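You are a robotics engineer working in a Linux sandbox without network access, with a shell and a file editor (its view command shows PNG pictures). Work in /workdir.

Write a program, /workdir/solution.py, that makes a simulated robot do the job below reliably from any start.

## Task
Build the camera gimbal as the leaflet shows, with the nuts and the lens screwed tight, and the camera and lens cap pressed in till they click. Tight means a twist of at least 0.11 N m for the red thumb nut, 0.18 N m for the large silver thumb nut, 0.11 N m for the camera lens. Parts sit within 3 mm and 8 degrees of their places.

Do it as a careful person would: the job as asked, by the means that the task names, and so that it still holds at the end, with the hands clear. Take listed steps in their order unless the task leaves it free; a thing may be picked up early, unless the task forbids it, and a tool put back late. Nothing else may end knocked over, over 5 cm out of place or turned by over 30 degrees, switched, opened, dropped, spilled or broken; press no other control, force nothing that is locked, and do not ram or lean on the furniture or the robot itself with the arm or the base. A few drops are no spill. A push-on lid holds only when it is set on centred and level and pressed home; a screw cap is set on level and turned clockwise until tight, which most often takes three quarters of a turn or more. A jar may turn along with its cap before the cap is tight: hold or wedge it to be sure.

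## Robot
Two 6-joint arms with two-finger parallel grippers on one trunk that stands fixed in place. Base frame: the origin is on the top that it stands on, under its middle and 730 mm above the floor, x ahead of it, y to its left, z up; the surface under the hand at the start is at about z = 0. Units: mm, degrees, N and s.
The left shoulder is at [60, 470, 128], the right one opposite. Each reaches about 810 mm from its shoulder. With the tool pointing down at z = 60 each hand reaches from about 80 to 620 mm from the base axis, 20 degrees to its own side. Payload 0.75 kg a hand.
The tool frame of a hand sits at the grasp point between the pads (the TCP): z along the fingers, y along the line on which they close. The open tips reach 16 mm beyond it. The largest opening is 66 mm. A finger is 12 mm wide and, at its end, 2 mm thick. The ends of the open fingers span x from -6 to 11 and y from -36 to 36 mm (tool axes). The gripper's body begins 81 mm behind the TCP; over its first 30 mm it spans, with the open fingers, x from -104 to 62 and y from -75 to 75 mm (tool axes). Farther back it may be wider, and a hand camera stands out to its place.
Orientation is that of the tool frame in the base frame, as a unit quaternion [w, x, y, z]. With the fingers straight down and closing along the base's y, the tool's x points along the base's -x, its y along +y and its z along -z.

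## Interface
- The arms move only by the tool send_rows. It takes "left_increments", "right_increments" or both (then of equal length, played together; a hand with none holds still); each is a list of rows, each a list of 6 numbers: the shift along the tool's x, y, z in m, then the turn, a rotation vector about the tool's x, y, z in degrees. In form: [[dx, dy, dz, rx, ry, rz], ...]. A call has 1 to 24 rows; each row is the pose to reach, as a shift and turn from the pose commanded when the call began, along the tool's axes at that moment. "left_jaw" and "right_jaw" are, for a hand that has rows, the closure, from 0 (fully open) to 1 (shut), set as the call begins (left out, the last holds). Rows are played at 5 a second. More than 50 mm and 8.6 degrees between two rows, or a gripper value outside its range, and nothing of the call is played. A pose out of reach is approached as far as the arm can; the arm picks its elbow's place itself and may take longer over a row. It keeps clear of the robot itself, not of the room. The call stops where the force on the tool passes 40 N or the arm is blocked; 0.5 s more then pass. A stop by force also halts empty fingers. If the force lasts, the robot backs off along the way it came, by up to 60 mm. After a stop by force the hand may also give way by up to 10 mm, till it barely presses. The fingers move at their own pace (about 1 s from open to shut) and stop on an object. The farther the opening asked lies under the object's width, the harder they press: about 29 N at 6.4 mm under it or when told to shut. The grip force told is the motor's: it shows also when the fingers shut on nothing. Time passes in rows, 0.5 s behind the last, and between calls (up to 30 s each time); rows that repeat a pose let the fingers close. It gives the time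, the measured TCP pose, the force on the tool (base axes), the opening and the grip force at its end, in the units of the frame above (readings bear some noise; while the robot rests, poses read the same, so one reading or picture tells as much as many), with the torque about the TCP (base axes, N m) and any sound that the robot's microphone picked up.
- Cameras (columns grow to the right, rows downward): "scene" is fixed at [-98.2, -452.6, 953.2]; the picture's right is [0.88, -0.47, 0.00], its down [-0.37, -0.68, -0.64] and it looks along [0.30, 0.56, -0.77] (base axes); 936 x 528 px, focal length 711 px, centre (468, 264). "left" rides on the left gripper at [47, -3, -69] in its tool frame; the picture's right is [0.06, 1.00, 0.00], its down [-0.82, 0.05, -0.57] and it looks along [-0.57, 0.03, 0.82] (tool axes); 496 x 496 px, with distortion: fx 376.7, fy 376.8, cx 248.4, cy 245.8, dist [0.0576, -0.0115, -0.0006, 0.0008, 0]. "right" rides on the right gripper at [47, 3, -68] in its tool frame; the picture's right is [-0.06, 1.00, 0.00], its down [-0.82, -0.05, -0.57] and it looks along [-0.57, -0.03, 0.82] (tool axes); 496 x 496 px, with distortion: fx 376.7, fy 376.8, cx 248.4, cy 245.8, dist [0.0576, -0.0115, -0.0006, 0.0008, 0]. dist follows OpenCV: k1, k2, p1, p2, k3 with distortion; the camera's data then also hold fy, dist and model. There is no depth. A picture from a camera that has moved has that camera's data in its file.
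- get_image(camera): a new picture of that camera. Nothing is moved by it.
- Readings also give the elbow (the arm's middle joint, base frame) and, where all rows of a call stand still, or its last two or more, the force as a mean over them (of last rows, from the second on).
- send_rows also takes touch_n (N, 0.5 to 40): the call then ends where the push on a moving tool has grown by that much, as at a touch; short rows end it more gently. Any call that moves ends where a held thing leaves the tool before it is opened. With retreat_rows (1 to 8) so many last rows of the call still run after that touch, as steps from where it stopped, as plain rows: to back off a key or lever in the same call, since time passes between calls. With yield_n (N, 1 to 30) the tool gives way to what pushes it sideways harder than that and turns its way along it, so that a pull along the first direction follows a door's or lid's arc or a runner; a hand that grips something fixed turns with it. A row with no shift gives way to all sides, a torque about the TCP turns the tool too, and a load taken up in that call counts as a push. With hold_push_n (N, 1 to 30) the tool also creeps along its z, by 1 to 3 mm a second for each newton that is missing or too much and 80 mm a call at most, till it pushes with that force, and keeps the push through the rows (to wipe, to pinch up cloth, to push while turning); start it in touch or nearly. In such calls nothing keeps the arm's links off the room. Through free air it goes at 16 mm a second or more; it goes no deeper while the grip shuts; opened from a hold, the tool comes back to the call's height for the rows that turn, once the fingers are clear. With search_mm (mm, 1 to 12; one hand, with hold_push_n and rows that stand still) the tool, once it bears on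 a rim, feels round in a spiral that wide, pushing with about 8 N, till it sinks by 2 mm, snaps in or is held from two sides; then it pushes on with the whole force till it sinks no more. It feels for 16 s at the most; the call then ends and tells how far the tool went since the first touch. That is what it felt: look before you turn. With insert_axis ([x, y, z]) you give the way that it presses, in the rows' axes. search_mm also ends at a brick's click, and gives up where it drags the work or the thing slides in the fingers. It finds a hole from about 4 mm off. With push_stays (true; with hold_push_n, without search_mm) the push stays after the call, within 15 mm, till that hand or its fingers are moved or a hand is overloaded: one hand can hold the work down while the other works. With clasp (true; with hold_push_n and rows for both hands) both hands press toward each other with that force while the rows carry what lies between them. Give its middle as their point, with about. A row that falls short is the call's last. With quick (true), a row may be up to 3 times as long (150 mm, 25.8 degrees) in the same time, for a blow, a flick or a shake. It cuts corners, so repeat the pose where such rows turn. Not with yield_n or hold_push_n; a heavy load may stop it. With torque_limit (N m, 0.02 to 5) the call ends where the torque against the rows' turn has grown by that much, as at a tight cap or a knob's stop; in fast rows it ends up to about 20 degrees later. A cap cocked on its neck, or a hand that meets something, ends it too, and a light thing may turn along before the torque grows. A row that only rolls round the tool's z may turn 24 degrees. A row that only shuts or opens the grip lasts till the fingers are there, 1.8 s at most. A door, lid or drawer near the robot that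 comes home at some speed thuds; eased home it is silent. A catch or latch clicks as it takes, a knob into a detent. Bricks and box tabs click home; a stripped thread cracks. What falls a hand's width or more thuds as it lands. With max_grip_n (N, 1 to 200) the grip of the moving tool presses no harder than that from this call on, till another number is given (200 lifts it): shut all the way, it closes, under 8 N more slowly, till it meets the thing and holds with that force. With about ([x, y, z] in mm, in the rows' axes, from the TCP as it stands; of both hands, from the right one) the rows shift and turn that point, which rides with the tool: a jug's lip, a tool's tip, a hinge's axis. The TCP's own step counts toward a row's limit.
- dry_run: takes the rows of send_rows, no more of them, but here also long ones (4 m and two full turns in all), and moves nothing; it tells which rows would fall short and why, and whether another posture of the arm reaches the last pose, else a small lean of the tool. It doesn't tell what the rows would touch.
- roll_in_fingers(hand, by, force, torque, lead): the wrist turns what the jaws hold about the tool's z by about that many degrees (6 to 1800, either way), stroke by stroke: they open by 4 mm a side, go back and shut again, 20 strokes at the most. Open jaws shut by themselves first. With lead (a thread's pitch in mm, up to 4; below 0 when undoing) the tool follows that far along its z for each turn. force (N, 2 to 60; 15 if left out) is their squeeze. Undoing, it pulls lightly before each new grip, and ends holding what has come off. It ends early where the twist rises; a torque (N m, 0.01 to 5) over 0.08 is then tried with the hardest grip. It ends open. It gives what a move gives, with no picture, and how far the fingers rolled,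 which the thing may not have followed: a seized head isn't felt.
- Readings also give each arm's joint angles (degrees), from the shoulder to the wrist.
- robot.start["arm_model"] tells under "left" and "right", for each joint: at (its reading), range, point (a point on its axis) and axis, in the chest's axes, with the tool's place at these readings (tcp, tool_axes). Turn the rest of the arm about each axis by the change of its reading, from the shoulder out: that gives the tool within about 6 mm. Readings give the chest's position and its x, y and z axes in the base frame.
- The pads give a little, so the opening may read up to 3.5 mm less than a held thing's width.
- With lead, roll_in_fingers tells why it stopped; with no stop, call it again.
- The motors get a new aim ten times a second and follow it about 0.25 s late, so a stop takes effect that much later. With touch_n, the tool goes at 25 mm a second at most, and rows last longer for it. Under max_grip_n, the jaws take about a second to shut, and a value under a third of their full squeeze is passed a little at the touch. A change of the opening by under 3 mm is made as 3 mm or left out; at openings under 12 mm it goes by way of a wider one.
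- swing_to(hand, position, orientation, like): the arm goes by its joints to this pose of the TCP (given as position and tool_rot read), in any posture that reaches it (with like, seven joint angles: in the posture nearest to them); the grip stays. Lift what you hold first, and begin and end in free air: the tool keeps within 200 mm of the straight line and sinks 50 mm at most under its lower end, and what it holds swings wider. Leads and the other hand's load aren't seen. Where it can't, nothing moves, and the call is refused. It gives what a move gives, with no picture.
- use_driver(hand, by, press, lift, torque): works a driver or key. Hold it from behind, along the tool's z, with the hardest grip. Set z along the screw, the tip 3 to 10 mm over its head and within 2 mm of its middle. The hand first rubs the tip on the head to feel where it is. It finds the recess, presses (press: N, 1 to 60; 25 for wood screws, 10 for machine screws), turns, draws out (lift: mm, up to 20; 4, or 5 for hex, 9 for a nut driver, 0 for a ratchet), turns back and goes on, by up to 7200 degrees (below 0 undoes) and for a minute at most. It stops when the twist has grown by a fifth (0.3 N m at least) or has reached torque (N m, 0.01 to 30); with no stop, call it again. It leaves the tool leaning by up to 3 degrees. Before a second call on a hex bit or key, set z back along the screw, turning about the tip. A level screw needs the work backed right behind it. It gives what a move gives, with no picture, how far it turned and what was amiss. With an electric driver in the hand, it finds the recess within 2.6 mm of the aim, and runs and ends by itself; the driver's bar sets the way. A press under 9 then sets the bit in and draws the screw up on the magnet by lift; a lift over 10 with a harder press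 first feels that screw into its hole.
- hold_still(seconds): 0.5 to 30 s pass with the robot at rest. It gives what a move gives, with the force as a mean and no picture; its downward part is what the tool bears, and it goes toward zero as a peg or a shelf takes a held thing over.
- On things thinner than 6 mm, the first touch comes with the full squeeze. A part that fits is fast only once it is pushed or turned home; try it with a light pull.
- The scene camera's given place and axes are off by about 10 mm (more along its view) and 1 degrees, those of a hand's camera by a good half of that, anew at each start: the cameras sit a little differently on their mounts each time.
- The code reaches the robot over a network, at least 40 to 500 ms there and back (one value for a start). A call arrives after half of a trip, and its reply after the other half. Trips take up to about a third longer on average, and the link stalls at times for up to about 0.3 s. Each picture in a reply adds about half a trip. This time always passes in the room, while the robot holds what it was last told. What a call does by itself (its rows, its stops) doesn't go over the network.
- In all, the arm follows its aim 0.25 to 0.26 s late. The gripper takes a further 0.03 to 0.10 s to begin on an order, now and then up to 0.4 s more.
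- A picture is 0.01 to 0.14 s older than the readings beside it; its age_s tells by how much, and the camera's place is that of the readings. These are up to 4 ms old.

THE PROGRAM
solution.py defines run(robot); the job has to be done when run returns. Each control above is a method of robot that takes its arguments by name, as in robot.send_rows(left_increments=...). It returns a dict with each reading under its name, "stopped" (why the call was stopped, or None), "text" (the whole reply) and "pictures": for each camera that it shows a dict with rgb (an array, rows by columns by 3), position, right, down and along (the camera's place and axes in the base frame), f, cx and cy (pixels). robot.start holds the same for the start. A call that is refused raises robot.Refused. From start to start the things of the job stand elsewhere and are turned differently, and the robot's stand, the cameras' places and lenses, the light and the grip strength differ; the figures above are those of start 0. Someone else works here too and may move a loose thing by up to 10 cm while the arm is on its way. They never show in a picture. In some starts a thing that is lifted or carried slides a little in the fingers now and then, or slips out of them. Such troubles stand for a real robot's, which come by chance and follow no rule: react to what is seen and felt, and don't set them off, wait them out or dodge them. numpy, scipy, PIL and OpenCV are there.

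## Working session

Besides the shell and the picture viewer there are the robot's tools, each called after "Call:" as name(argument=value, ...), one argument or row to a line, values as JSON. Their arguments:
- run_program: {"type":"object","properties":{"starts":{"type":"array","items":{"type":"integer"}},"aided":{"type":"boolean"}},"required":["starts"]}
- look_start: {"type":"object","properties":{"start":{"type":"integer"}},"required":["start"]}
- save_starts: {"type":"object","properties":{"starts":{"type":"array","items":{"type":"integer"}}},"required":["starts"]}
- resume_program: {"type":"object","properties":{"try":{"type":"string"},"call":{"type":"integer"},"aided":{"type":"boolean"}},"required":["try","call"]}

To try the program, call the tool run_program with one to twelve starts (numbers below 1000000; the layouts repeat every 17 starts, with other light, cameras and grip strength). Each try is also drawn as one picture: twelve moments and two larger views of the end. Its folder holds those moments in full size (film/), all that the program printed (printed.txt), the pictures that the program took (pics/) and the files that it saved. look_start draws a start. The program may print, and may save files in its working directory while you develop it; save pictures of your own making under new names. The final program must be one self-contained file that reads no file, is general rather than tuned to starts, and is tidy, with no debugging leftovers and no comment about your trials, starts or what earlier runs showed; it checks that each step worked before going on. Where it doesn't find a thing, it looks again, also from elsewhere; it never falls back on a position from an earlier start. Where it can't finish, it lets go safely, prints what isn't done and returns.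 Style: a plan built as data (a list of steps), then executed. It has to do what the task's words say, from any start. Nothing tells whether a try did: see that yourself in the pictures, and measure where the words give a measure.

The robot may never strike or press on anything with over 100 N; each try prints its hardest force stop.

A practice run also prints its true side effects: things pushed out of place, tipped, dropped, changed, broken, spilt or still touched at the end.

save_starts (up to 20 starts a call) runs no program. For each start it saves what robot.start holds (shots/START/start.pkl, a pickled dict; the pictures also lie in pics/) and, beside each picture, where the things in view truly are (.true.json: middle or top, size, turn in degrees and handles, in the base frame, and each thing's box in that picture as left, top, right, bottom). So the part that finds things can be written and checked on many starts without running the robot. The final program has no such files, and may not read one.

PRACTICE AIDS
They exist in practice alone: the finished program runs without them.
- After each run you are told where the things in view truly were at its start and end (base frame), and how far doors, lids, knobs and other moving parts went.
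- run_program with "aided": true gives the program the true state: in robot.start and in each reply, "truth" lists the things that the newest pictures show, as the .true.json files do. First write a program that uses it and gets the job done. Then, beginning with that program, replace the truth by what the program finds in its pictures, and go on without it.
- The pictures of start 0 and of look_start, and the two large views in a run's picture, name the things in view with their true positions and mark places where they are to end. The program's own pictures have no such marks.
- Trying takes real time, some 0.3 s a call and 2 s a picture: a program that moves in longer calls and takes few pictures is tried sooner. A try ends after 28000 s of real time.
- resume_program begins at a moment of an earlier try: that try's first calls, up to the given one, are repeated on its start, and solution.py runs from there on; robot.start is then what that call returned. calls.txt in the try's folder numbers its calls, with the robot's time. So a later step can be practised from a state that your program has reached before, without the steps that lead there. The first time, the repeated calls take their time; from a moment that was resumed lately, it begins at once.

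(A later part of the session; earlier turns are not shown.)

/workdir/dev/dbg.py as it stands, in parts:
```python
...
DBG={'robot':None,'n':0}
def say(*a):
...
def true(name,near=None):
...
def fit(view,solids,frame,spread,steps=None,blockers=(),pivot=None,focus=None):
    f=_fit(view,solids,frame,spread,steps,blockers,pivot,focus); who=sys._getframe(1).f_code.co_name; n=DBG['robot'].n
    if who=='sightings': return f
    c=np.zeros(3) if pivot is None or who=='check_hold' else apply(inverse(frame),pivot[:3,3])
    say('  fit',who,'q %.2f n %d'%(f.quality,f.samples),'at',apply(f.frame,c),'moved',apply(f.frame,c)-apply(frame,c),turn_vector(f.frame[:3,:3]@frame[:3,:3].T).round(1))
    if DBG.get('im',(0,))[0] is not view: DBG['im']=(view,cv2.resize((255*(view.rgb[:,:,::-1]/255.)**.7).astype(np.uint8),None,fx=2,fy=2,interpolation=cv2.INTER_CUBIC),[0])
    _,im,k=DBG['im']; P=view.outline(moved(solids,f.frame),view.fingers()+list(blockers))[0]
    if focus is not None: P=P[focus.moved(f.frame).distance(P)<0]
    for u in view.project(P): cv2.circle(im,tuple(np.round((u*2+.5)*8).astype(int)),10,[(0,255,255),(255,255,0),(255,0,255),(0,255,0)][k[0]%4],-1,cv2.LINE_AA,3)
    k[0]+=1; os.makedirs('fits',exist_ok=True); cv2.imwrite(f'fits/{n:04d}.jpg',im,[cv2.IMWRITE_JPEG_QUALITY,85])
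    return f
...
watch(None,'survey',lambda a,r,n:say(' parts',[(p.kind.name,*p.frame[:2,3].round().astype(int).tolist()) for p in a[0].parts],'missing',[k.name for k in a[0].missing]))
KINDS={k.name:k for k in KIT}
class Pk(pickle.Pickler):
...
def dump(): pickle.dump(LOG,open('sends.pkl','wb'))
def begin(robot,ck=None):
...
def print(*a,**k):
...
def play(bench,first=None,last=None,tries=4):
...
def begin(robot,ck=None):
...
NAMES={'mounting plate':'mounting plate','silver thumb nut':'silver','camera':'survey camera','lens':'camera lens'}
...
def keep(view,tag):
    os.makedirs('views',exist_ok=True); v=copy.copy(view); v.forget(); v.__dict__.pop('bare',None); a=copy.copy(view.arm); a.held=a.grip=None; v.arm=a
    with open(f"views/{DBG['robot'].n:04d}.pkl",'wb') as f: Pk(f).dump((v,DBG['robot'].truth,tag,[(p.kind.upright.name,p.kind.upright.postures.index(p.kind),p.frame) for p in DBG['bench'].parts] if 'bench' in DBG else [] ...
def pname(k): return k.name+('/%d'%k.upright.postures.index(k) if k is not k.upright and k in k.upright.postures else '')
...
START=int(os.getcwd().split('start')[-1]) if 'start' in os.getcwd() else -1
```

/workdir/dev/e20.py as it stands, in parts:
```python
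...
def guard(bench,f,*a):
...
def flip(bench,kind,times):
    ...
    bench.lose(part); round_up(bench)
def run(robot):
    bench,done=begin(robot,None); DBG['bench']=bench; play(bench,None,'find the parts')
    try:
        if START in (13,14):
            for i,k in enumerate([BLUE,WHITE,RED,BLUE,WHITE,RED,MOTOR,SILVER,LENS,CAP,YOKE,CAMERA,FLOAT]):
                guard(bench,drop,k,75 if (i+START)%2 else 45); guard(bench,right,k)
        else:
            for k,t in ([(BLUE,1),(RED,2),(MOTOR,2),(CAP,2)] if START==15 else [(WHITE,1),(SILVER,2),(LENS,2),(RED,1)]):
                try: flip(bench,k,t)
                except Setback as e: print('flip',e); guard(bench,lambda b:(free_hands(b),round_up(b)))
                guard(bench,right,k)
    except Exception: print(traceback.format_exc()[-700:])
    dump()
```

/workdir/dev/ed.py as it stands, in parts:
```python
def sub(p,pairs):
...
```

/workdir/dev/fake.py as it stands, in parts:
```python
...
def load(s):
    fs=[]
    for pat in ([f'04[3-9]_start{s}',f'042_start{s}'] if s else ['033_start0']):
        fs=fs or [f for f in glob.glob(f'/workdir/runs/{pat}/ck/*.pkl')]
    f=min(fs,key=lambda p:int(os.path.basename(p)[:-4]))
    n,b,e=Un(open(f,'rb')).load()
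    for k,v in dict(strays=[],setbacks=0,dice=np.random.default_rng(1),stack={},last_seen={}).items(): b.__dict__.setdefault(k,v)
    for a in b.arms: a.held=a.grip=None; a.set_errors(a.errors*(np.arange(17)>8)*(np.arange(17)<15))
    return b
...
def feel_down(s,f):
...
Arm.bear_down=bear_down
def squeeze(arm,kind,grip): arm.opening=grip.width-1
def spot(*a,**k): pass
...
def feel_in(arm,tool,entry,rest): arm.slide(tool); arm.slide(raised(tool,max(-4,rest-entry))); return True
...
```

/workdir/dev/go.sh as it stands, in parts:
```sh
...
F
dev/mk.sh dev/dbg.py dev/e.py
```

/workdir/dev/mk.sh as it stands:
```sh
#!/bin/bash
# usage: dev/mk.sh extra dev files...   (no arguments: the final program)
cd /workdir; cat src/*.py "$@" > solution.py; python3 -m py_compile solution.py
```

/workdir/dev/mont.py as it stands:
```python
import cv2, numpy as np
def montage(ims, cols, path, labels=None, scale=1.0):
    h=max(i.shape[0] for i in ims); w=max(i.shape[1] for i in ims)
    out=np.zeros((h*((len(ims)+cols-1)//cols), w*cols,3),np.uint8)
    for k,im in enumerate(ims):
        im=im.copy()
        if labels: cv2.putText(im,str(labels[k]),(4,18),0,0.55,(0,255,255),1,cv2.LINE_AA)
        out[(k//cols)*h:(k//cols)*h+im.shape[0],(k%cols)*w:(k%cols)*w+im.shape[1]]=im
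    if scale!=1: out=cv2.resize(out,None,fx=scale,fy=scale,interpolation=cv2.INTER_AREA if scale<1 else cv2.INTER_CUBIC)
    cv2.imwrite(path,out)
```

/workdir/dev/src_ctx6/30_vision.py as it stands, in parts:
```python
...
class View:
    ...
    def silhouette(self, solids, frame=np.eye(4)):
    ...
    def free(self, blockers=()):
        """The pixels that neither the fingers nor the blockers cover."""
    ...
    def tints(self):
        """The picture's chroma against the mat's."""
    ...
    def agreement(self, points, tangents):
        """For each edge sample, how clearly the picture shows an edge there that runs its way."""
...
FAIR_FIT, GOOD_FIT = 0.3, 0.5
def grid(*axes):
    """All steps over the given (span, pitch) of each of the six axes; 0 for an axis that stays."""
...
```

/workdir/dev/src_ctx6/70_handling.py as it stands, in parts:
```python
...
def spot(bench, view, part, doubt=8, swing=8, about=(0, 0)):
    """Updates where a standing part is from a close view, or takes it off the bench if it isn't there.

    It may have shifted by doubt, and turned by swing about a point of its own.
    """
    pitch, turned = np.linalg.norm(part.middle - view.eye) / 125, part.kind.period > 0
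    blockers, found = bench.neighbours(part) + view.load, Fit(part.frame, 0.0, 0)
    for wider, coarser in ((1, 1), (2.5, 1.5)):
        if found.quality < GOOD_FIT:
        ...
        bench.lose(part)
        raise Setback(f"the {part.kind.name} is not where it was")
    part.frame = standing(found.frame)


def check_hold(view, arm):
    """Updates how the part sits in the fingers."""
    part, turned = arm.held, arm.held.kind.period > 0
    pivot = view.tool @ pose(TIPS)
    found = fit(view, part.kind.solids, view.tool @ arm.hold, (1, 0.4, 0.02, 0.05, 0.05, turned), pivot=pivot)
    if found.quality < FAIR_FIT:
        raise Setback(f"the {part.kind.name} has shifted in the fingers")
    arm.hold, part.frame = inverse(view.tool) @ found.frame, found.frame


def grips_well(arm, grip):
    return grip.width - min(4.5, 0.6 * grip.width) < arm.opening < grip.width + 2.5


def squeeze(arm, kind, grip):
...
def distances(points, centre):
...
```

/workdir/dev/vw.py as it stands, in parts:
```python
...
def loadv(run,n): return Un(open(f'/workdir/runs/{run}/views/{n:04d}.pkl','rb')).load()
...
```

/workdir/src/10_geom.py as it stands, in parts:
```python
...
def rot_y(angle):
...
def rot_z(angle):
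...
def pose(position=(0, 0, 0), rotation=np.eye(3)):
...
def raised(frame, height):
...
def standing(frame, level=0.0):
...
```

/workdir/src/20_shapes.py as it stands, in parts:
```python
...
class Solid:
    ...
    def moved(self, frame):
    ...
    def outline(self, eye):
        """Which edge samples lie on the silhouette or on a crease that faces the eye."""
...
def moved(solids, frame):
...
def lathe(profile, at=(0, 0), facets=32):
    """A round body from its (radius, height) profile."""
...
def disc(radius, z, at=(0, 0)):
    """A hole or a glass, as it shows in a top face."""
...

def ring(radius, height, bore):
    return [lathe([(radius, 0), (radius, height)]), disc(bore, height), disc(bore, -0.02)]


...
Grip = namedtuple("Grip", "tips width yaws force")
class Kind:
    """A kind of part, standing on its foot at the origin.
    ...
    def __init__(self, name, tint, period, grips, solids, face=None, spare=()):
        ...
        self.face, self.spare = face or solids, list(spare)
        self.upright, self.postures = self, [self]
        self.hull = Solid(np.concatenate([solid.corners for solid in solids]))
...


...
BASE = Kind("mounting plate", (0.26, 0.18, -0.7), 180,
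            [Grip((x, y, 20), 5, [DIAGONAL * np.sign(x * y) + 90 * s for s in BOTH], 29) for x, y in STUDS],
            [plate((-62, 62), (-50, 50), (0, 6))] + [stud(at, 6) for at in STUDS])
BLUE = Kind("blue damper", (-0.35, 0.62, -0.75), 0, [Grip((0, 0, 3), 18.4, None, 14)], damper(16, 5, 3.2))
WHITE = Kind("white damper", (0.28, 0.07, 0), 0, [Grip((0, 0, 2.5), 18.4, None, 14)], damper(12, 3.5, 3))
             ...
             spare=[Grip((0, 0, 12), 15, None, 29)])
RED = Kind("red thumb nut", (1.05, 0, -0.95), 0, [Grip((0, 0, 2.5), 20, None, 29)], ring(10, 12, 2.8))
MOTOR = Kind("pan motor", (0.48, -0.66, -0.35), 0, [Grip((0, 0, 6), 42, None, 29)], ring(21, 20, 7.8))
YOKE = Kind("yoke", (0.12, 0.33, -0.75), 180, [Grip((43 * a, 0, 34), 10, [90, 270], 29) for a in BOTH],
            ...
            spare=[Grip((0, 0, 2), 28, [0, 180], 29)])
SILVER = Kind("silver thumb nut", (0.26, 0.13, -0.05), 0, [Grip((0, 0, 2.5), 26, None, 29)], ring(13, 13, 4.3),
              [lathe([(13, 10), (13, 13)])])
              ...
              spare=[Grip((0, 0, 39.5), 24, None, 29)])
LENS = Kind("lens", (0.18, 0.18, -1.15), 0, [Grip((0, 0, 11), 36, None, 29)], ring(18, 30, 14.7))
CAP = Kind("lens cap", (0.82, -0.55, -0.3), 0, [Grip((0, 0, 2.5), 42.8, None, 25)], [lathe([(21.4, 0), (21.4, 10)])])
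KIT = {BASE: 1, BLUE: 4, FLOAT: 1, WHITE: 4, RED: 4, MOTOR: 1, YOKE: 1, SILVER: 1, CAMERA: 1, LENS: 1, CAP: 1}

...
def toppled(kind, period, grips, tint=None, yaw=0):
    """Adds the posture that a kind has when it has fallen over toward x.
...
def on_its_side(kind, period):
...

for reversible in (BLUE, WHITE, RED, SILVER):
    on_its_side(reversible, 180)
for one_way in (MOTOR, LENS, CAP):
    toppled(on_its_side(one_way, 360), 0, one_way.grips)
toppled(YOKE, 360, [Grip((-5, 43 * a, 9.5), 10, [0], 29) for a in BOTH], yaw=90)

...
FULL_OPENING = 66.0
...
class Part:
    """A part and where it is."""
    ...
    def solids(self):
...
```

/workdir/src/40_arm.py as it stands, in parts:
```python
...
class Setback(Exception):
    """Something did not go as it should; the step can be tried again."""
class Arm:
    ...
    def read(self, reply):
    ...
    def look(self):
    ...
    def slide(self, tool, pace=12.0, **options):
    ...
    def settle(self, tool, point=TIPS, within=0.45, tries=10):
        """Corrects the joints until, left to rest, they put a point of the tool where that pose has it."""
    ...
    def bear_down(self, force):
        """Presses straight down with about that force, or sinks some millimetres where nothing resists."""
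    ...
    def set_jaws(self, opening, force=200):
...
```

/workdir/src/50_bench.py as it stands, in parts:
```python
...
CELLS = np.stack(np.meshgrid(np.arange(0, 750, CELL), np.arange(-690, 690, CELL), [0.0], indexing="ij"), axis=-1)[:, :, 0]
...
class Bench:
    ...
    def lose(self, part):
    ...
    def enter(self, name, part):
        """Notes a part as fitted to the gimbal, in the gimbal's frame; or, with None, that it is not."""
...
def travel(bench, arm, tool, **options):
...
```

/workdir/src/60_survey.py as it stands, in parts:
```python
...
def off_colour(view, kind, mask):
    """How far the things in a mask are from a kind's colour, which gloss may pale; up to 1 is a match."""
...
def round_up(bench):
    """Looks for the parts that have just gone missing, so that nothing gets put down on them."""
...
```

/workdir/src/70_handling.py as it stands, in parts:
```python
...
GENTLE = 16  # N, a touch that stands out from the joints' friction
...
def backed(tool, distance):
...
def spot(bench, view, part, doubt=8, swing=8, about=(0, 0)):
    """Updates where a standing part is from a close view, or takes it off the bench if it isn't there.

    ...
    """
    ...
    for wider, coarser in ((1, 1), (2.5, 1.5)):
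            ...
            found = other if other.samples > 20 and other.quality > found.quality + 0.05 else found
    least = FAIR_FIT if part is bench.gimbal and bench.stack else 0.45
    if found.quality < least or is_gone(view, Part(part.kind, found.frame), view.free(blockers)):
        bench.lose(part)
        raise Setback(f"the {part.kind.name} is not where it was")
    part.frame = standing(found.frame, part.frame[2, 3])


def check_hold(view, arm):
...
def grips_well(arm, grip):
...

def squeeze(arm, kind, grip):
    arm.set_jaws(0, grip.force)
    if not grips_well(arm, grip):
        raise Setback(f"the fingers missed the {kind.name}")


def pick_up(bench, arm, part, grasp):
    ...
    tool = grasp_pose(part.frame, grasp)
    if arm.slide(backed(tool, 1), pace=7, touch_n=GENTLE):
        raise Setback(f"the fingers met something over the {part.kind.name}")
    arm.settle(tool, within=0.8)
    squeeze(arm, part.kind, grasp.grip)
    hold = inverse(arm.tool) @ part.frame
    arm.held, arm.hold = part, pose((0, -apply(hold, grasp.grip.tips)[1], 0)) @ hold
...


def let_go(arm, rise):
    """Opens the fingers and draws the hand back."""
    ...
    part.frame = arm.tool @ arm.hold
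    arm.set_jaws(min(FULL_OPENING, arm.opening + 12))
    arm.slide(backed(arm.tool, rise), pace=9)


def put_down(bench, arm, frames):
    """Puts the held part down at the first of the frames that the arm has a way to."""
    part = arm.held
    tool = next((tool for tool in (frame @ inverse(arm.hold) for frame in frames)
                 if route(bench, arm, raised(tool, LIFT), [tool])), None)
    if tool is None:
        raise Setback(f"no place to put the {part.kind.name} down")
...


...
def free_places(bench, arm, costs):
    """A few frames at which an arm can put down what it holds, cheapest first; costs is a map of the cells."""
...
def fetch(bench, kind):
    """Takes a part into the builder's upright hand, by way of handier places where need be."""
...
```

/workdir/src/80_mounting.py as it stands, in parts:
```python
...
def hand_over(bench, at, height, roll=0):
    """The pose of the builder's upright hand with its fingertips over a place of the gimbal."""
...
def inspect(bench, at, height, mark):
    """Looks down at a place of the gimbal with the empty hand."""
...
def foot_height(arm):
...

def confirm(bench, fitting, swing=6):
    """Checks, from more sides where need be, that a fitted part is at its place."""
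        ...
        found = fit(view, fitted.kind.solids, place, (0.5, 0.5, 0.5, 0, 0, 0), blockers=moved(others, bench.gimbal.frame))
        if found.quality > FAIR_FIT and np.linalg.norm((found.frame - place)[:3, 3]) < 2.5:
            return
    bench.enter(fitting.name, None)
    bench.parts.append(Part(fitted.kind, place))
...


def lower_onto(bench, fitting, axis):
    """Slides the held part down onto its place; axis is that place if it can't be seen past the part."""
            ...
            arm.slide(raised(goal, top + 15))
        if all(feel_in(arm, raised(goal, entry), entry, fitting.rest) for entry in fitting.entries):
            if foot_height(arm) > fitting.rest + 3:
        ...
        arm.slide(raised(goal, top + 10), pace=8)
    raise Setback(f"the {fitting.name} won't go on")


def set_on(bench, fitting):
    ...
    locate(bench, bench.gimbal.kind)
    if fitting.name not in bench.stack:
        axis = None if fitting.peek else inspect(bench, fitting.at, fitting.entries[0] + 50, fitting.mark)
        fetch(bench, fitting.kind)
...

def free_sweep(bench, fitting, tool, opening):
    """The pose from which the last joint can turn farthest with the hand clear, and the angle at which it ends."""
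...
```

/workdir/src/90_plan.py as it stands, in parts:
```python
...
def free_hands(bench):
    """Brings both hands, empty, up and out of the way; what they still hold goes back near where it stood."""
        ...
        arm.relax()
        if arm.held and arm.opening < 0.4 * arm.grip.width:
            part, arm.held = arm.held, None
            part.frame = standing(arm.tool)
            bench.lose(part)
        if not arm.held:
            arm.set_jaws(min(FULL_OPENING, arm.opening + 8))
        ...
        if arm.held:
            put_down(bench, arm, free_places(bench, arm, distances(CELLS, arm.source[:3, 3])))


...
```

View /workdir/view/a.png

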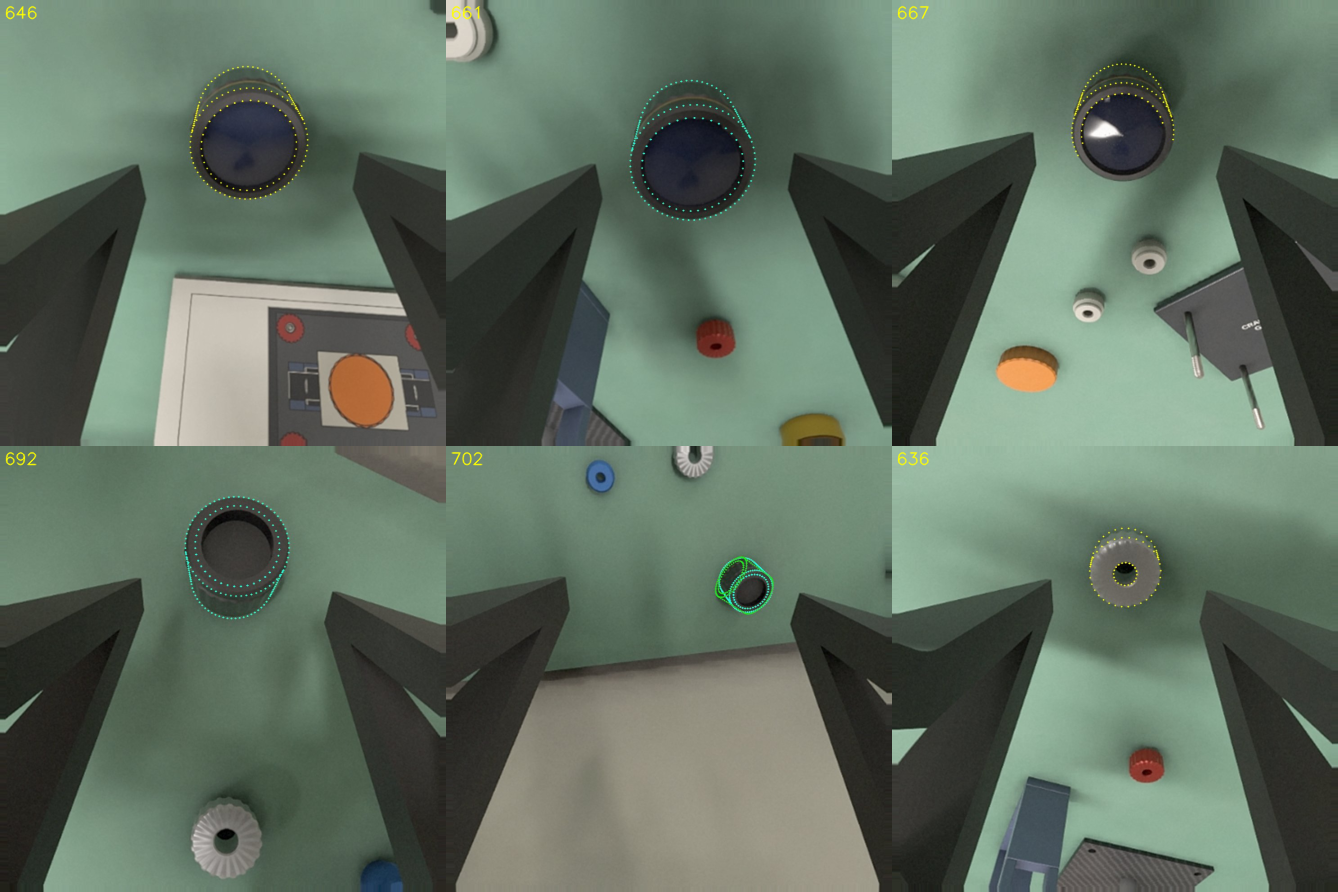

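```bash
cd /workdir && cat > dev/t.py <<'E'
exec(open('/workdir/dev/vw.py').read())
def nut(r,h,cr,ch,b): return [lathe([(r,ch),(r,h)]),lathe([(cr,0),(cr,ch)]),disc(b,h),disc(b,-.02)]
def best(v,solids,frames,turned):
    return max((fit(v,solids,f,(20,20,0,0,0,20*turned),grid((6,1),(6,1),0,0,0,(12,3) if turned else 0)) for f in frames),key=lambda f:f.quality)
v=loadv('043_start14',229)[0]
for cr in (5.5,6,6.5,7):
    row=[]
    for ch in (2.5,3,3.5,4):
        s=moved(nut(10,12,cr,ch,2.8),pose((-6,0,10),rot_y(90)))
        row.append(best(v,s,[pose((253,233,0),rot_z(y)) for y in (55,235)],1).quality)
    print('red side',cr,np.array(row))
def scan(run,n,p,H,base,radii,label):
    v=loadv(run,n)[0]; f=best(v,base,[pose((*p,0))],0); out=[]
    for r in radii:
        P,T=v.outline(moved([disc(r,H)],f.frame),[]); out.append(v.agreement(P,T).mean())
    print(label,'q %.2f'%f.quality,' '.join('%.1f:%.2f'%x for x in zip(radii,out)))
    m=v.silhouette(base,f.frame); print('   tint',v.tints[m&~v.bare].mean(0),'top',v.tints[v.silhouette([disc(base[0].corners[:,0].max()-1,H)],f.frame)&~v.bare].mean(0))
scan('043_start14',465,(128,200),12,[lathe([(10,0),(10,8.5)])],np.arange(4.5,8.1,.5),'red down')
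for n in (607,611,615): scan('043_start13',n,(432,457),30,[lathe([(18,0),(18,30)])],np.arange(11,16,.5),'lens down')
scan('043_start14',825,(418,322),10,[lathe([(21.4,0),(21.4,10)])],np.arange(16,20,.5),'cap down')
for n in (463,467,471): scan('043_start13',n,(257,219),20,[lathe([(21,0),(21,20)])],np.r_[7,7.5,8,8.5,18:21:.5],'motor down')
scan('043_start13',393,(263,29),20,[lathe([(21,0),(21,20)])],np.r_[7,7.5,8,8.5,18:21:.5],'motor up')
for n in (507,511,515): scan('043_start14',n,(218,228),20,[lathe([(21,0),(21,20)])],np.r_[7,7.5,8,8.5,18:21:.5],'motor up')
for n in (579,583,587): scan('043_start14',n,(261,262),20,[lathe([(21,0),(21,20)])],np.r_[7,7.5,8,8.5,18:21:.5],'motor down')
E
python3 dev/t.py 2>&1 | grep -v Warn
```

```text
red side 5.5 [0.45 0.44 0.46 0.41]
red side 6 [0.42 0.43 0.44 0.42]
red side 6.5 [0.4  0.41 0.42 0.39]
red side 7 [0.35 0.4  0.41 0.41]
red down q 0.95 4.5:0.69 5.0:0.64 5.5:0.62 6.0:0.65 6.5:0.64 7.0:0.62 7.5:0.61 8.0:0.58
   tint [ 1.13 -0.   -1.03] top [ 1.28  0.   -1.1 ]
lens down q 0.58 11.0:0.21 11.5:0.34 12.0:0.45 12.5:0.51 13.0:0.47 13.5:0.32 14.0:0.16 14.5:0.06 15.0:0.04 15.5:0.09
   tint [ 0.3   0.13 -1.35] top [ 0.32  0.14 -1.39]
lens down q 0.48 11.0:0.08 11.5:0.21 12.0:0.32 12.5:0.34 13.0:0.28 13.5:0.19 14.0:0.11 14.5:0.06 15.0:0.05 15.5:0.11
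   tint [ 0.24  0.07 -1.78] top [ 0.31  0.1  -1.96]
lens down q 0.59 11.0:0.24 11.5:0.37 12.0:0.47 12.5:0.53 13.0:0.50 13.5:0.39 14.0:0.25 14.5:0.15 15.0:0.13 15.5:0.18
   tint [ 0.28  0.11 -1.62] top [ 0.31  0.13 -1.7 ]
cap down q 0.96 16.0:0.65 16.5:0.60 17.0:0.59 17.5:0.67 18.0:0.77 18.5:0.86 19.0:0.89 19.5:0.88
   tint [ 0.92 -0.54 -0.56] top [ 0.96 -0.58 -0.57]
motor down q 0.86 7.0:0.77 7.5:0.87 8.0:0.94 8.5:0.95 18.0:0.28 18.5:0.44 19.0:0.63 19.5:0.78 20.0:0.91 20.5:0.95
   tint [0.28 0.13 0.18] top [0.28 0.17 0.34]
motor down q 0.77 7.0:0.57 7.5:0.77 8.0:0.87 8.5:0.71 18.0:-0.01 18.5:0.17 19.0:0.47 19.5:0.68 20.0:0.80 20.5:0.88
   tint [0.31 0.13 0.16] top [0.31 0.14 0.24]
motor down q 0.90 7.0:0.58 7.5:0.66 8.0:0.77 8.5:0.80 18.0:0.28 18.5:0.36 19.0:0.45 19.5:0.59 20.0:0.73 20.5:0.85
   tint [0.29 0.16 0.26] top [0.29 0.16 0.28]
motor up q 0.94 7.0:0.92 7.5:0.96 8.0:0.97 8.5:0.97 18.0:0.29 18.5:0.50 19.0:0.72 19.5:0.86 20.0:0.94 20.5:0.96
   tint [ 0.53 -0.64 -0.54] top [ 0.56 -0.69 -0.54]
motor up q 0.96 7.0:0.60 7.5:0.77 8.0:0.91 8.5:0.95 18.0:0.29 18.5:0.42 19.0:0.59 19.5:0.76 20.0:0.89 20.5:0.95
   tint [ 0.48 -0.48 -0.1 ] top [ 0.49 -0.47 -0.02]
motor up q 0.98 7.0:0.54 7.5:0.82 8.0:0.96 8.5:0.96 18.0:0.06 18.5:0.10 19.0:0.23 19.5:0.58 20.0:0.86 20.5:0.96
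   tint [ 0.57 -0.64  0.03] top [ 0.57 -0.64  0.07]
motor up q 0.95 7.0:0.89 7.5:0.94 8.0:0.96 8.5:0.97 18.0:0.55 18.5:0.72 19.0:0.85 19.5:0.92 20.0:0.96 20.5:0.97
   tint [ 0.51 -0.6  -0.08] top [ 0.56 -0.66  0.05]
motor down q 0.84 7.0:0.78 7.5:0.87 8.0:0.92 8.5:0.89 18.0:0.29 18.5:0.44 19.0:0.59 19.5:0.76 20.0:0.86 20.5:0.90
   tint [0.28 0.11 0.05] top [0.29 0.12 0.08]
motor down q 0.86 7.0:0.82 7.5:0.91 8.0:0.92 8.5:0.89 18.0:0.34 18.5:0.55 19.0:0.73 19.5:0.85 20.0:0.90 20.5:0.91
   tint [ 0.31  0.06 -0.07] top [0.33 0.09 0.02]
motor down q 0.88 7.0:0.70 7.5:0.72 8.0:0.77 8.5:0.77 18.0:0.47 18.5:0.61 19.0:0.74 19.5:0.83 20.0:0.89 20.5:0.90
   tint [ 0.33 -0.08 -0.42] top [ 0.32  0.05 -0.25]
```

```bash
cd /workdir && sed -n '570,592p' runs/043_start14/log.txt | grep -v "  dry\|genexpr" | cut -c1-190;  sed -n '461,467p;484,490p;541,547p' runs/043_start14/log.txt | grep -v "  dry\|genexpr" | cut -c1-190; python3 dev/show.py 043_start14 4 0.33 526 544 548 566 756 777 791 816 2>&1 | tail -1; ls runs/043_start14/fits | tr '\n' ' ' | cut -c1-900
```

```text
[515 776s]   found pan motor/2 [218. 228.  10.] yaw -0 true [([221.0, 225.0, 10.0], 156.0, 0, [0.0, 20.0])]
[515 776s]  search done pan motor True 4
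[520 784s]   fit spot q 0.92 n 137 at [219.   227.71  -0.  ] moved [ 1.03 -0.14 -0.  ] [-0.  0.  0.]
[531 804s]   settle 10 [ 0.31  0.21 -1.14]
[533 807s]  picked pan motor by left lean -42 at [219. 228.] tcp [228.07 226.81  46.73] tilt 41.9 q6 -22 w 41.7 Fz -3.0 Mz 0.04 part [218.7  229.03  26.8 ]
[541 821s]   feel_down True 3 tcp [268.87 254.96  33.12] tilt 42.0 q6 136 w 41.7 Fz 4.71 Mz 0.03 part [264.55 247.35   0.59]
[544 826s]   fit spot q 0.89 n 140 at [264.51 248.08   0.  ] moved [-0.03  0.74  0.  ] [ 0.  -0.   0.4]
[544 826s]  put down
[544 826s]  turned to pan motor/1 [265. 248.  21.] [([269.0, 246.0, 21.0], -30.0, 90, [-4.0, 46.0])]
[548 832s]   fit spot q 0.61 n 142 at [265.25 249.01  -0.  ] moved [ 0.74  0.93 -0.  ] [-0.   0.  -0.3]
[550 837s]   settle 1 [-0.3  -0.3  -0.04]
[552 840s]  picked pan motor by left lean -42 at [265. 249.] tcp [259.58 239.03  56.63] tilt 41.8 q6 39 w 41.7 Fz -3.3 Mz -0.04 part [265.2  249.09  26.95]
[556 847s]   > send_rows {'touch_n': 16} ["stopped in row 5 (left hand): the force on the tool changed by as much as was asked; the commanded pose now lies on the row's line, as far along as
[562 857s]   feel_down True 6 tcp [246.8  251.13  34.33] tilt 42.3 q6 141 w 41.0 Fz 4.64 Mz -0.02 part [241.06 246.35   9.86]
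[566 862s]   fit spot q 0.10 n 142 at [236.43 247.43  -0.  ] moved [-4.63  1.08 -0.  ] [ 0. -0. -0.]
[566 862s]   fit spot q 0.19 n 131 at [248.1  254.02  -0.  ] moved [ 7.04  7.67 -0.  ] [ 0.  0. -0.]
[566 862s] PRINT right the pan motor is not where it was
[587 883s]   found pan motor [261. 262.  10.] yaw -0 true [([264.0, 259.0, 10.0], -118.0, 180, [0.0, 20.0])]
[587 883s]  search done pan motor True 16
[169 272s]   fit spot q 0.71 n 96 at [386.8  346.99  -0.  ] moved [-0.38 -0.46 -0.  ] [ 0. -0. -1.]
[171 276s]   settle 1 [-0.44 -0.06  0.08]
[173 280s]  picked blue damper by left lean -42 at [387. 347.] tcp [380.54 337.58  47.71] tilt 41.9 q6 52 w 16.8 Fz -3.6 Mz -0.07 part [385.84 347.21  29.07]
[183 298s]   feel_down True 5 tcp [403.1  419.65  21.37] tilt 41.9 q6 -127 w 16.8 Fz 7.72 Mz -0.06 part [407.14 426.78   0.65]
[186 301s]   fit spot q 0.74 n 97 at [406.82 426.31   0.  ] moved [-0.32 -0.47  0.  ] [ 0.  0. -0.]
[186 301s]  put down
[186 301s]  turned to blue damper [407. 426.   8.] [([411.0, 421.0, 8.0], -30.0, 180, [0.0, 16.0])]
[237 367s]   fit spot q 0.54 n 89 at [252.46 233.36  -0.  ] moved [-0.34  0.17 -0.  ] [-0.  0. -0.]
[241 374s]   settle 3 [ 0.63 -0.2   0.82]
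[243 378s]  picked red thumb nut by left lean -42 at [252. 233.] tcp [259.91 243.14  49.45] tilt 41.8 q6 -47 w 18.7 Fz -2.6 Mz 0.06 part [253.58 234.02  29.68]
[252 394s]   feel_down True 4 tcp [268.34 254.88  18.78] tilt 41.9 q6 138 w 18.5 Fz 4.89 Mz 0.04 part [263.94 247.62  -0.41]
[255 398s]   fit spot q 0.87 n 89 at [263.85 247.58  -0.  ] moved [-0.09 -0.05 -0.  ] [ 0. -0.  0.]
[255 398s]  put down
[255 398s]  turned to red thumb nut [264. 248.   6.] [([267.0, 245.0, 6.0], 38.0, 0, [0.0, 12.0])]
[422 634s]   fit spot q 0.62 n 91 at [167.45 200.18  -0.  ] moved [-0.08 -0.14 -0.  ] [ 0.   0.  -0.9]
[426 641s]   settle 3 [ 0.3  -0.66 -0.91]
[428 645s]  picked white damper by left lean -42 at [167. 200.] tcp [169.15 189.24  44.53] tilt 42.2 q6 9 w 16.7 Fz -3.0 Mz -0.01 part [167.2  200.82  27.39]
[437 662s]   feel_down True 4 tcp [354.27 325.2   19.7 ] tilt 41.7 q6 -129 w 16.7 Fz 4.63 Mz -0.03 part [359.29 329.51   0.47]
[440 666s]   fit spot q 0.77 n 92 at [359.49 329.63   0.  ] moved [0.2  0.12 0.  ] [ 0. -0.  0.]
[440 666s]  put down
[440 666s]  turned to white damper [359. 330.   6.] [([363.0, 325.0, 6.0], -15.0, 0, [0.0, 12.0])]
KeyError: 526
0114.jpg 0144.jpg 0164.jpg 0169.jpg 0186.jpg 0190.jpg 0206.jpg 0210.jpg 0233.jpg 0237.jpg 0255.jpg 0259.jpg 0281.jpg 0285.jpg 0301.jpg 0306.jpg 0323.jpg 0327.jpg 0346.jpg 0352.jpg 0370.jpg 0376.jpg 0398.jpg 0402.jpg 0418.jpg 0422.jpg 0440.jpg 0444.jpg 0465.jpg 0472.jpg 0487.jpg 0493.jpg 0515.jpg 0520.jpg 0544.jpg 0548.jpg 0566.jpg 0587.jpg 0591.jpg 0607.jpg 0613.jpg 0630.jpg 0636.jpg 0646.jpg 0661.jpg 0667.jpg 0687.jpg 0692.jpg 0702.jpg 0709.jpg 0723.jpg 0729.jpg 0752.jpg 0756.jpg 0777.jpg 0786.jpg 0791.jpg 0816.jpg 0825.jpg 0830.jpg 0851.jpg 0859.jpg 0876.jpg 0882.jpg 0907.jpg 0911.jpg 0915.jpg 0919.jpg 0990.jpg 0994.jpg 1014.jpg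 1036.jpg 
```

```bash
cd /workdir && cp -r src dev/src_ctx7 && cat > /tmp/e1.py <<'E'
import sys; sys.path.insert(0,'dev')
from ed import sub
sub('src/20_shapes.py',[
('''def ring(radius, height, bore):
    return [lathe([(radius, 0), (radius, height)]), disc(bore, height), disc(bore, -0.02)]
''','''def ring(radius, height, bore, bore_below):
    return [lathe([(radius, 0), (radius, height)]), disc(bore, height), disc(bore_below, -0.02)]


def nut(radius, height, bore, collar):
    return [lathe([(radius, 3.3), (radius, height)]), lathe([(collar, 0), (collar, 3.3)]),
            disc(bore, height), disc(bore, -0.02)]
'''),
('self.upright, self.postures = self, [self]','self.upright, self.postures, self.twin = self, [self], None'),
('ring(10, 12, 2.8)','nut(10, 12, 2.8, 5.8)'),
('ring(21, 20, 7.8)','ring(21, 20, 7.8, 7.8)'),
('ring(13, 13, 4.3)','nut(13, 13, 4.3, 7.8)'),
('ring(18, 30, 14.7)','ring(18, 30, 14.7, 12.4)'),
('''CAP = Kind("lens cap", (0.82, -0.55, -0.3), 0, [Grip((0, 0, 2.5), 42.8, None, 25)], [lathe([(21.4, 0), (21.4, 10)])])''',
'''CAP = Kind("lens cap", (0.82, -0.55, -0.3), 0, [Grip((0, 0, 2.5), 42.8, None, 25)],
           [lathe([(21.4, 0), (21.4, 10)]), disc(18.5, -0.02)])'''),
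('''for reversible in (BLUE, WHITE, RED, SILVER):
    on_its_side(reversible, 180)
for one_way in (MOTOR, LENS, CAP):
    toppled(on_its_side(one_way, 360), 0, one_way.grips)
''','''def one_way(kind, tint_below=None):
    """Adds the postures of a round part whose ends differ; a posture's twin has the ends swapped."""
    side = on_its_side(kind, 360)
    kind.twin = toppled(side, 0, kind.grips, tint_below)
    kind.twin.twin, side.twin = kind, side


on_its_side(BLUE, 180)
on_its_side(WHITE, 180)
one_way(RED)
one_way(SILVER)
one_way(MOTOR, (0.3, 0.05, 0))
one_way(LENS, (0.28, 0.11, -1.5))
one_way(CAP)
'''),
])
sub('src/70_handling.py',[
('''    least = FAIR_FIT if part is bench.gimbal and bench.stack else 0.45
''','''    least = FAIR_FIT if part.kind.radius > 15 else 0.45
'''),
('''    part.frame = standing(found.frame, part.frame[2, 3])

''','''    part.frame = standing(found.frame)
    if part.kind.twin and part.kind.upright in bench.last_seen:
        check_way_up(view, part, blockers)


def check_way_up(view, part, blockers):
    """Swaps the ends of a part that may have fallen, if a close view has more evidence for that."""
    rated = []
    for kind, frame in ((part.kind, part.frame), (part.kind.twin, part.frame @ pose(rotation=rot_z(180)))):
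        found = fit(view, kind.solids, frame, (2, 2, 0, 0, 0, 2 * (kind.period > 0)), blockers=blockers)
        strange = off_colour(view, kind, view.silhouette(kind.solids, found.frame) & view.free(blockers))
        rated.append(max(found.quality - FAIR_FIT, 0) * found.samples / (1 + strange**2 / 2))
    if rated[1] > 1.1 * rated[0]:
        part.kind, part.frame = kind, standing(found.frame)
        raise Setback(f"the {kind.name} lies the other way round")

'''),
('''def squeeze(arm, kind, grip):
    arm.set_jaws(0, grip.force)
    if not grips_well(arm, grip):
        raise Setback(f"the fingers missed the {kind.name}")
''','''def squeeze(arm, grip):
    arm.set_jaws(0, grip.force)
    return grips_well(arm, grip)
'''),
('''    if arm.slide(backed(tool, 1), pace=7, touch_n=GENTLE):
        raise Setback(f"the fingers met something over the {part.kind.name}")
    arm.settle(tool, within=0.8)
    squeeze(arm, part.kind, grasp.grip)
''','''    blocked = arm.slide(backed(tool, 1), pace=7, touch_n=GENTLE)
    if not blocked:
        arm.settle(tool, within=0.8)
    if blocked or not squeeze(arm, grasp.grip):
        bench.lose(part)
        raise Setback(f"the fingers missed the {part.kind.name}")
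'''),
])
sub('src/80_mounting.py',[
(('def confirm(','def lower_onto('),'''def sits(bench, fitting, fitted, swing=6):
    """Whether a part is at its place, as seen from where the hand is or else from more sides."""
    arm, kind = bench.builder, fitted.kind
    others = BASE.solids + [solid for part in bench.stack.values() if part is not fitted for solid in part.solids()]
    for side in (None, 0, 70, -70):
        if side is not None:
            travel(bench, arm, hand_over(bench, fitting.at, bench.gimbal.kind.height + 30, side), opening=FULL_OPENING)
        view = arm.look()
        spot(bench, view, bench.gimbal, 6, swing, fitting.at)
        place = bench.gimbal.frame @ fitted.frame
        found = fit(view, kind.solids, place, (0.5, 0.5, 0.5, 0, 0, 0), blockers=moved(others, bench.gimbal.frame))
        if (found.quality > FAIR_FIT and np.linalg.norm((found.frame - place)[:3, 3]) < 2.5
                and off_colour(view, kind, view.silhouette(kind.face, place) & view.free()) < 2):
            return True
    return False


def confirm(bench, fitting, swing=6):
    fitted = bench.stack[fitting.name]
    if not sits(bench, fitting, fitted, swing):
        bench.enter(fitting.name, None)
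        bench.parts.append(Part(fitted.kind, bench.gimbal.frame @ fitted.frame))
        bench.lose(bench.parts[-1])
        raise Setback(f"the {fitting.name} is not at its place")


'''),
(('    if fitting.name not in bench.stack:\n        axis','def free_sweep('),'''    if fitting.name in bench.stack or fitting.kind in bench.missing:
        inspect(bench, fitting.at, fitting.entries[0] + 50, fitting.mark)
        if fitting.name in bench.stack:
            return confirm(bench, fitting)
        slipped_on = Part(fitting.kind, pose((*fitting.at, fitting.rest)))
        if sits(bench, fitting, slipped_on):
            bench.missing.remove(fitting.kind)
            return bench.enter(fitting.name, slipped_on)
    axis = None if fitting.peek else inspect(bench, fitting.at, fitting.entries[0] + 50, fitting.mark)
    fetch(bench, fitting.kind)
    bench.enter(fitting.name, lower_onto(bench, fitting, axis))
    bench.parts.remove(arm.held)
    let_go(arm, 50)
    confirm(bench, fitting)


'''),
('''        squeeze(arm, kind, grip)
        arm.bear_down(12)''','''        if not squeeze(arm, grip):
            raise Setback(f"the fingers missed the {fitting.name}")
        arm.bear_down(12)'''),
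])
sub('src/90_plan.py',[
('''        if arm.held and arm.opening < 0.4 * arm.grip.width:
            part, arm.held = arm.held, None
            part.frame = standing(arm.tool)
            bench.lose(part)
''','''        part = arm.held
        if part and arm.opening < 0.4 * arm.grip.width:
            part.frame, arm.held = standing(arm.tool), None
'''),
('''            put_down(bench, arm, free_places(bench, arm, distances(CELLS, arm.source[:3, 3])))
''','''            places = free_places(bench, arm, distances(CELLS, arm.source[:3, 3]))
            put_down(bench, arm, itertools.chain(places, [arm.source] * (part.kind is part.kind.upright)))
        if part:
            bench.lose(part)
'''),
])
E
cat dev/ed.py; python3 /tmp/e1.py && sed -n '/^def free_hands/,/^def attempt/p' src/90_plan.py; sed -n '/^def set_on/,/^def free_sweep/p' src/80_mounting.py
```

```text
def sub(p,pairs):
    s=open(p).read()
    for a,b in pairs:
        if isinstance(a,tuple):
            i=s.index(a[0]); j=s.index(a[1],i) if a[1] else len(s); s=s[:i]+b+s[j:]
        else:
            assert a in s,(p,a); s=s.replace(a,b)
    open(p,'w').write(s)
def free_hands(bench):
    """Brings both hands, empty, up and out of the way; what they still hold goes back near where it stood."""
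    for arm in sorted(bench.arms, key=lambda arm: arm.tool[2, 3]):
        arm.relax()
        part = arm.held
        if part and arm.opening < 0.4 * arm.grip.width:
            part.frame, arm.held = standing(arm.tool), None
        if not arm.held:
            arm.set_jaws(min(FULL_OPENING, arm.opening + 8))
        if arm.tool[2, 3] < 180:
            arm.slide(backed(arm.tool, 50), pace=8)
        if arm.held:
            places = free_places(bench, arm, distances(CELLS, arm.source[:3, 3]))
            put_down(bench, arm, itertools.chain(places, [arm.source] * (part.kind is part.kind.upright)))
        if part:
            bench.lose(part)


def attempt(bench, step, failures):
def set_on(bench, fitting):
    """Fetches a part, slides it onto its place and lets go."""
    arm = bench.builder
    locate(bench, bench.gimbal.kind)
    if fitting.name in bench.stack or fitting.kind in bench.missing:
        inspect(bench, fitting.at, fitting.entries[0] + 50, fitting.mark)
        if fitting.name in bench.stack:
            return confirm(bench, fitting)
        slipped_on = Part(fitting.kind, pose((*fitting.at, fitting.rest)))
        if sits(bench, fitting, slipped_on):
            bench.missing.remove(fitting.kind)
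            return bench.enter(fitting.name, slipped_on)
    axis = None if fitting.peek else inspect(bench, fitting.at, fitting.entries[0] + 50, fitting.mark)
    fetch(bench, fitting.kind)
    bench.enter(fitting.name, lower_onto(bench, fitting, axis))
    bench.parts.remove(arm.held)
    let_go(arm, 50)
    confirm(bench, fitting)


def free_sweep(bench, fitting, tool, opening):
```

```bash
cd /workdir && cp dev/src_ctx7/80_mounting.py src/ && cat > /tmp/e2.py <<'E'
import sys; sys.path.insert(0,'dev')
from ed import sub
sub('src/80_mounting.py',[
('''        if found.quality > FAIR_FIT and np.linalg.norm((found.frame - place)[:3, 3]) < 2.5:
            return
''','''        strange = off_colour(view, fitted.kind, view.silhouette(fitted.kind.face, place) & view.free())
        if found.quality > FAIR_FIT and np.linalg.norm((found.frame - place)[:3, 3]) < 2.5 and strange < 2:
            return
'''),
(('        if all(feel_in(arm','    raise Setback(f"the {fitting.name} won'),'''        entered = all(feel_in(arm, raised(goal, entry), entry, fitting.rest) for entry in fitting.entries)
        if entered and foot_height(arm) > fitting.rest + 3:
            arm.slide(raised(goal, fitting.rest + 1), pace=6)
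        down = entered and arm.feel_down(5) and abs(foot_height(arm) - fitting.rest) < 3.5
        if down or not grips_well(arm, arm.grip):  # what slips out here may well land in its place
            return Part(fitting.kind, pose((*fitting.at, fitting.rest)) @ turned)
        arm.slide(raised(goal, top + 10), pace=8)
'''),
('''        squeeze(arm, kind, grip)
        arm.bear_down(12)''','''        if not squeeze(arm, grip):
            raise Setback(f"the fingers missed the {fitting.name}")
        arm.bear_down(12)'''),
])
sub('src/70_handling.py',[
('arm.set_jaws(min(FULL_OPENING, arm.opening + 12))','arm.set_jaws(min(FULL_OPENING, max(arm.opening, arm.grip.width) + 11))'),
])
sub('dev/fake.py',[
("KINDS={k.name:k for k in KIT}","KINDS={k.name+('/%d'%i if i else ''):p for k in KIT for i,p in enumerate(k.postures)}"),
("def squeeze(arm,kind,grip): arm.opening=grip.width-1","def squeeze(arm,grip): arm.opening=grip.width-1; return True"),
("pat in ([f'04[3-9]_start{s}',f'042_start{s}']","pat in ([f'043_start{s}',f'042_start{s}']"),
])
sub('dev/dbg.py',[("p.kind.upright.postures.index(p.kind),p.frame)","pname(p.kind),p.frame)")])
E
python3 /tmp/e2.py; cat >> dev/dbg.py <<'E'
_off=off_colour
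def off_colour(view,kind,mask):
    r=_off(view,kind,mask); who=sys._getframe(1).f_code.co_name
    if who!='sightings': say('  colour',who,pname(kind),'%.2f'%r,view.tints[mask&~view.bare].mean(0))
    return r
_cwu=check_way_up
def check_way_up(view,part,blockers):
    keep(view,'way up %s %s'%(pname(part.kind),part.frame[:2,3])); say('  way up?',pname(part.kind),true(NAMES.get(part.kind.name,part.kind.name),part.middle)); _cwu(view,part,blockers)
E
sed -i "s/if who=='sightings': return f/if who in('sightings','<genexpr>'): return f/" dev/dbg.py
time python3 dev/fake.py 13 14 15 16
```

```text
13 OK 27s [288. 222.] 30 bluL15 bluL15 bluR redL15 panR silL15 camL30 lenR lenR
14 OK 24s [384. 366.] 29 bluL-15 whiL15 whiR redL30 redL15 panR camR lenR lenR
15 OK 24s [288. 234.] 32 bluL30 bluL30 bluL-15 redL15 redL15 panR yokR15 yokL15 silR camR lenR
16 OK 21s [384. 366.] 31 bluL15 whiL15 redL15 panR yokR silR lenR lenR
real	1m3.647s
user	1m36.617s
sys	0m0.855s
```

```bash
cd /workdir && python3 - <<'E'
s=open('dev/e20.py').read()
i=s.index('def run(robot)')
s=s[:i]+'''def run(robot):
    bench,done=begin(robot,None); DBG['bench']=bench
    if START not in (32,33): return play(bench,None,None,8)
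    play(bench,None,'find the parts')
    try:
        for k,t in ([(RED,2),(CAP,2)] if START==32 else [(SILVER,2),(LENS,2)]):
            try: flip(bench,k,t)
            except Setback as e: print('flip',e); guard(bench,lambda b:(free_hands(b),round_up(b)))
            for _ in range(2): guard(bench,lambda b,k:(fetch(b,k),free_hands(b),round_up(b)),k)
    except Exception: print(traceback.format_exc()[-700:])
    dump()
'''
open('dev/e21.py','w').write(s)
E
dev/mk.sh dev/dbg.py dev/e21.py
```

```text
(no output)
```

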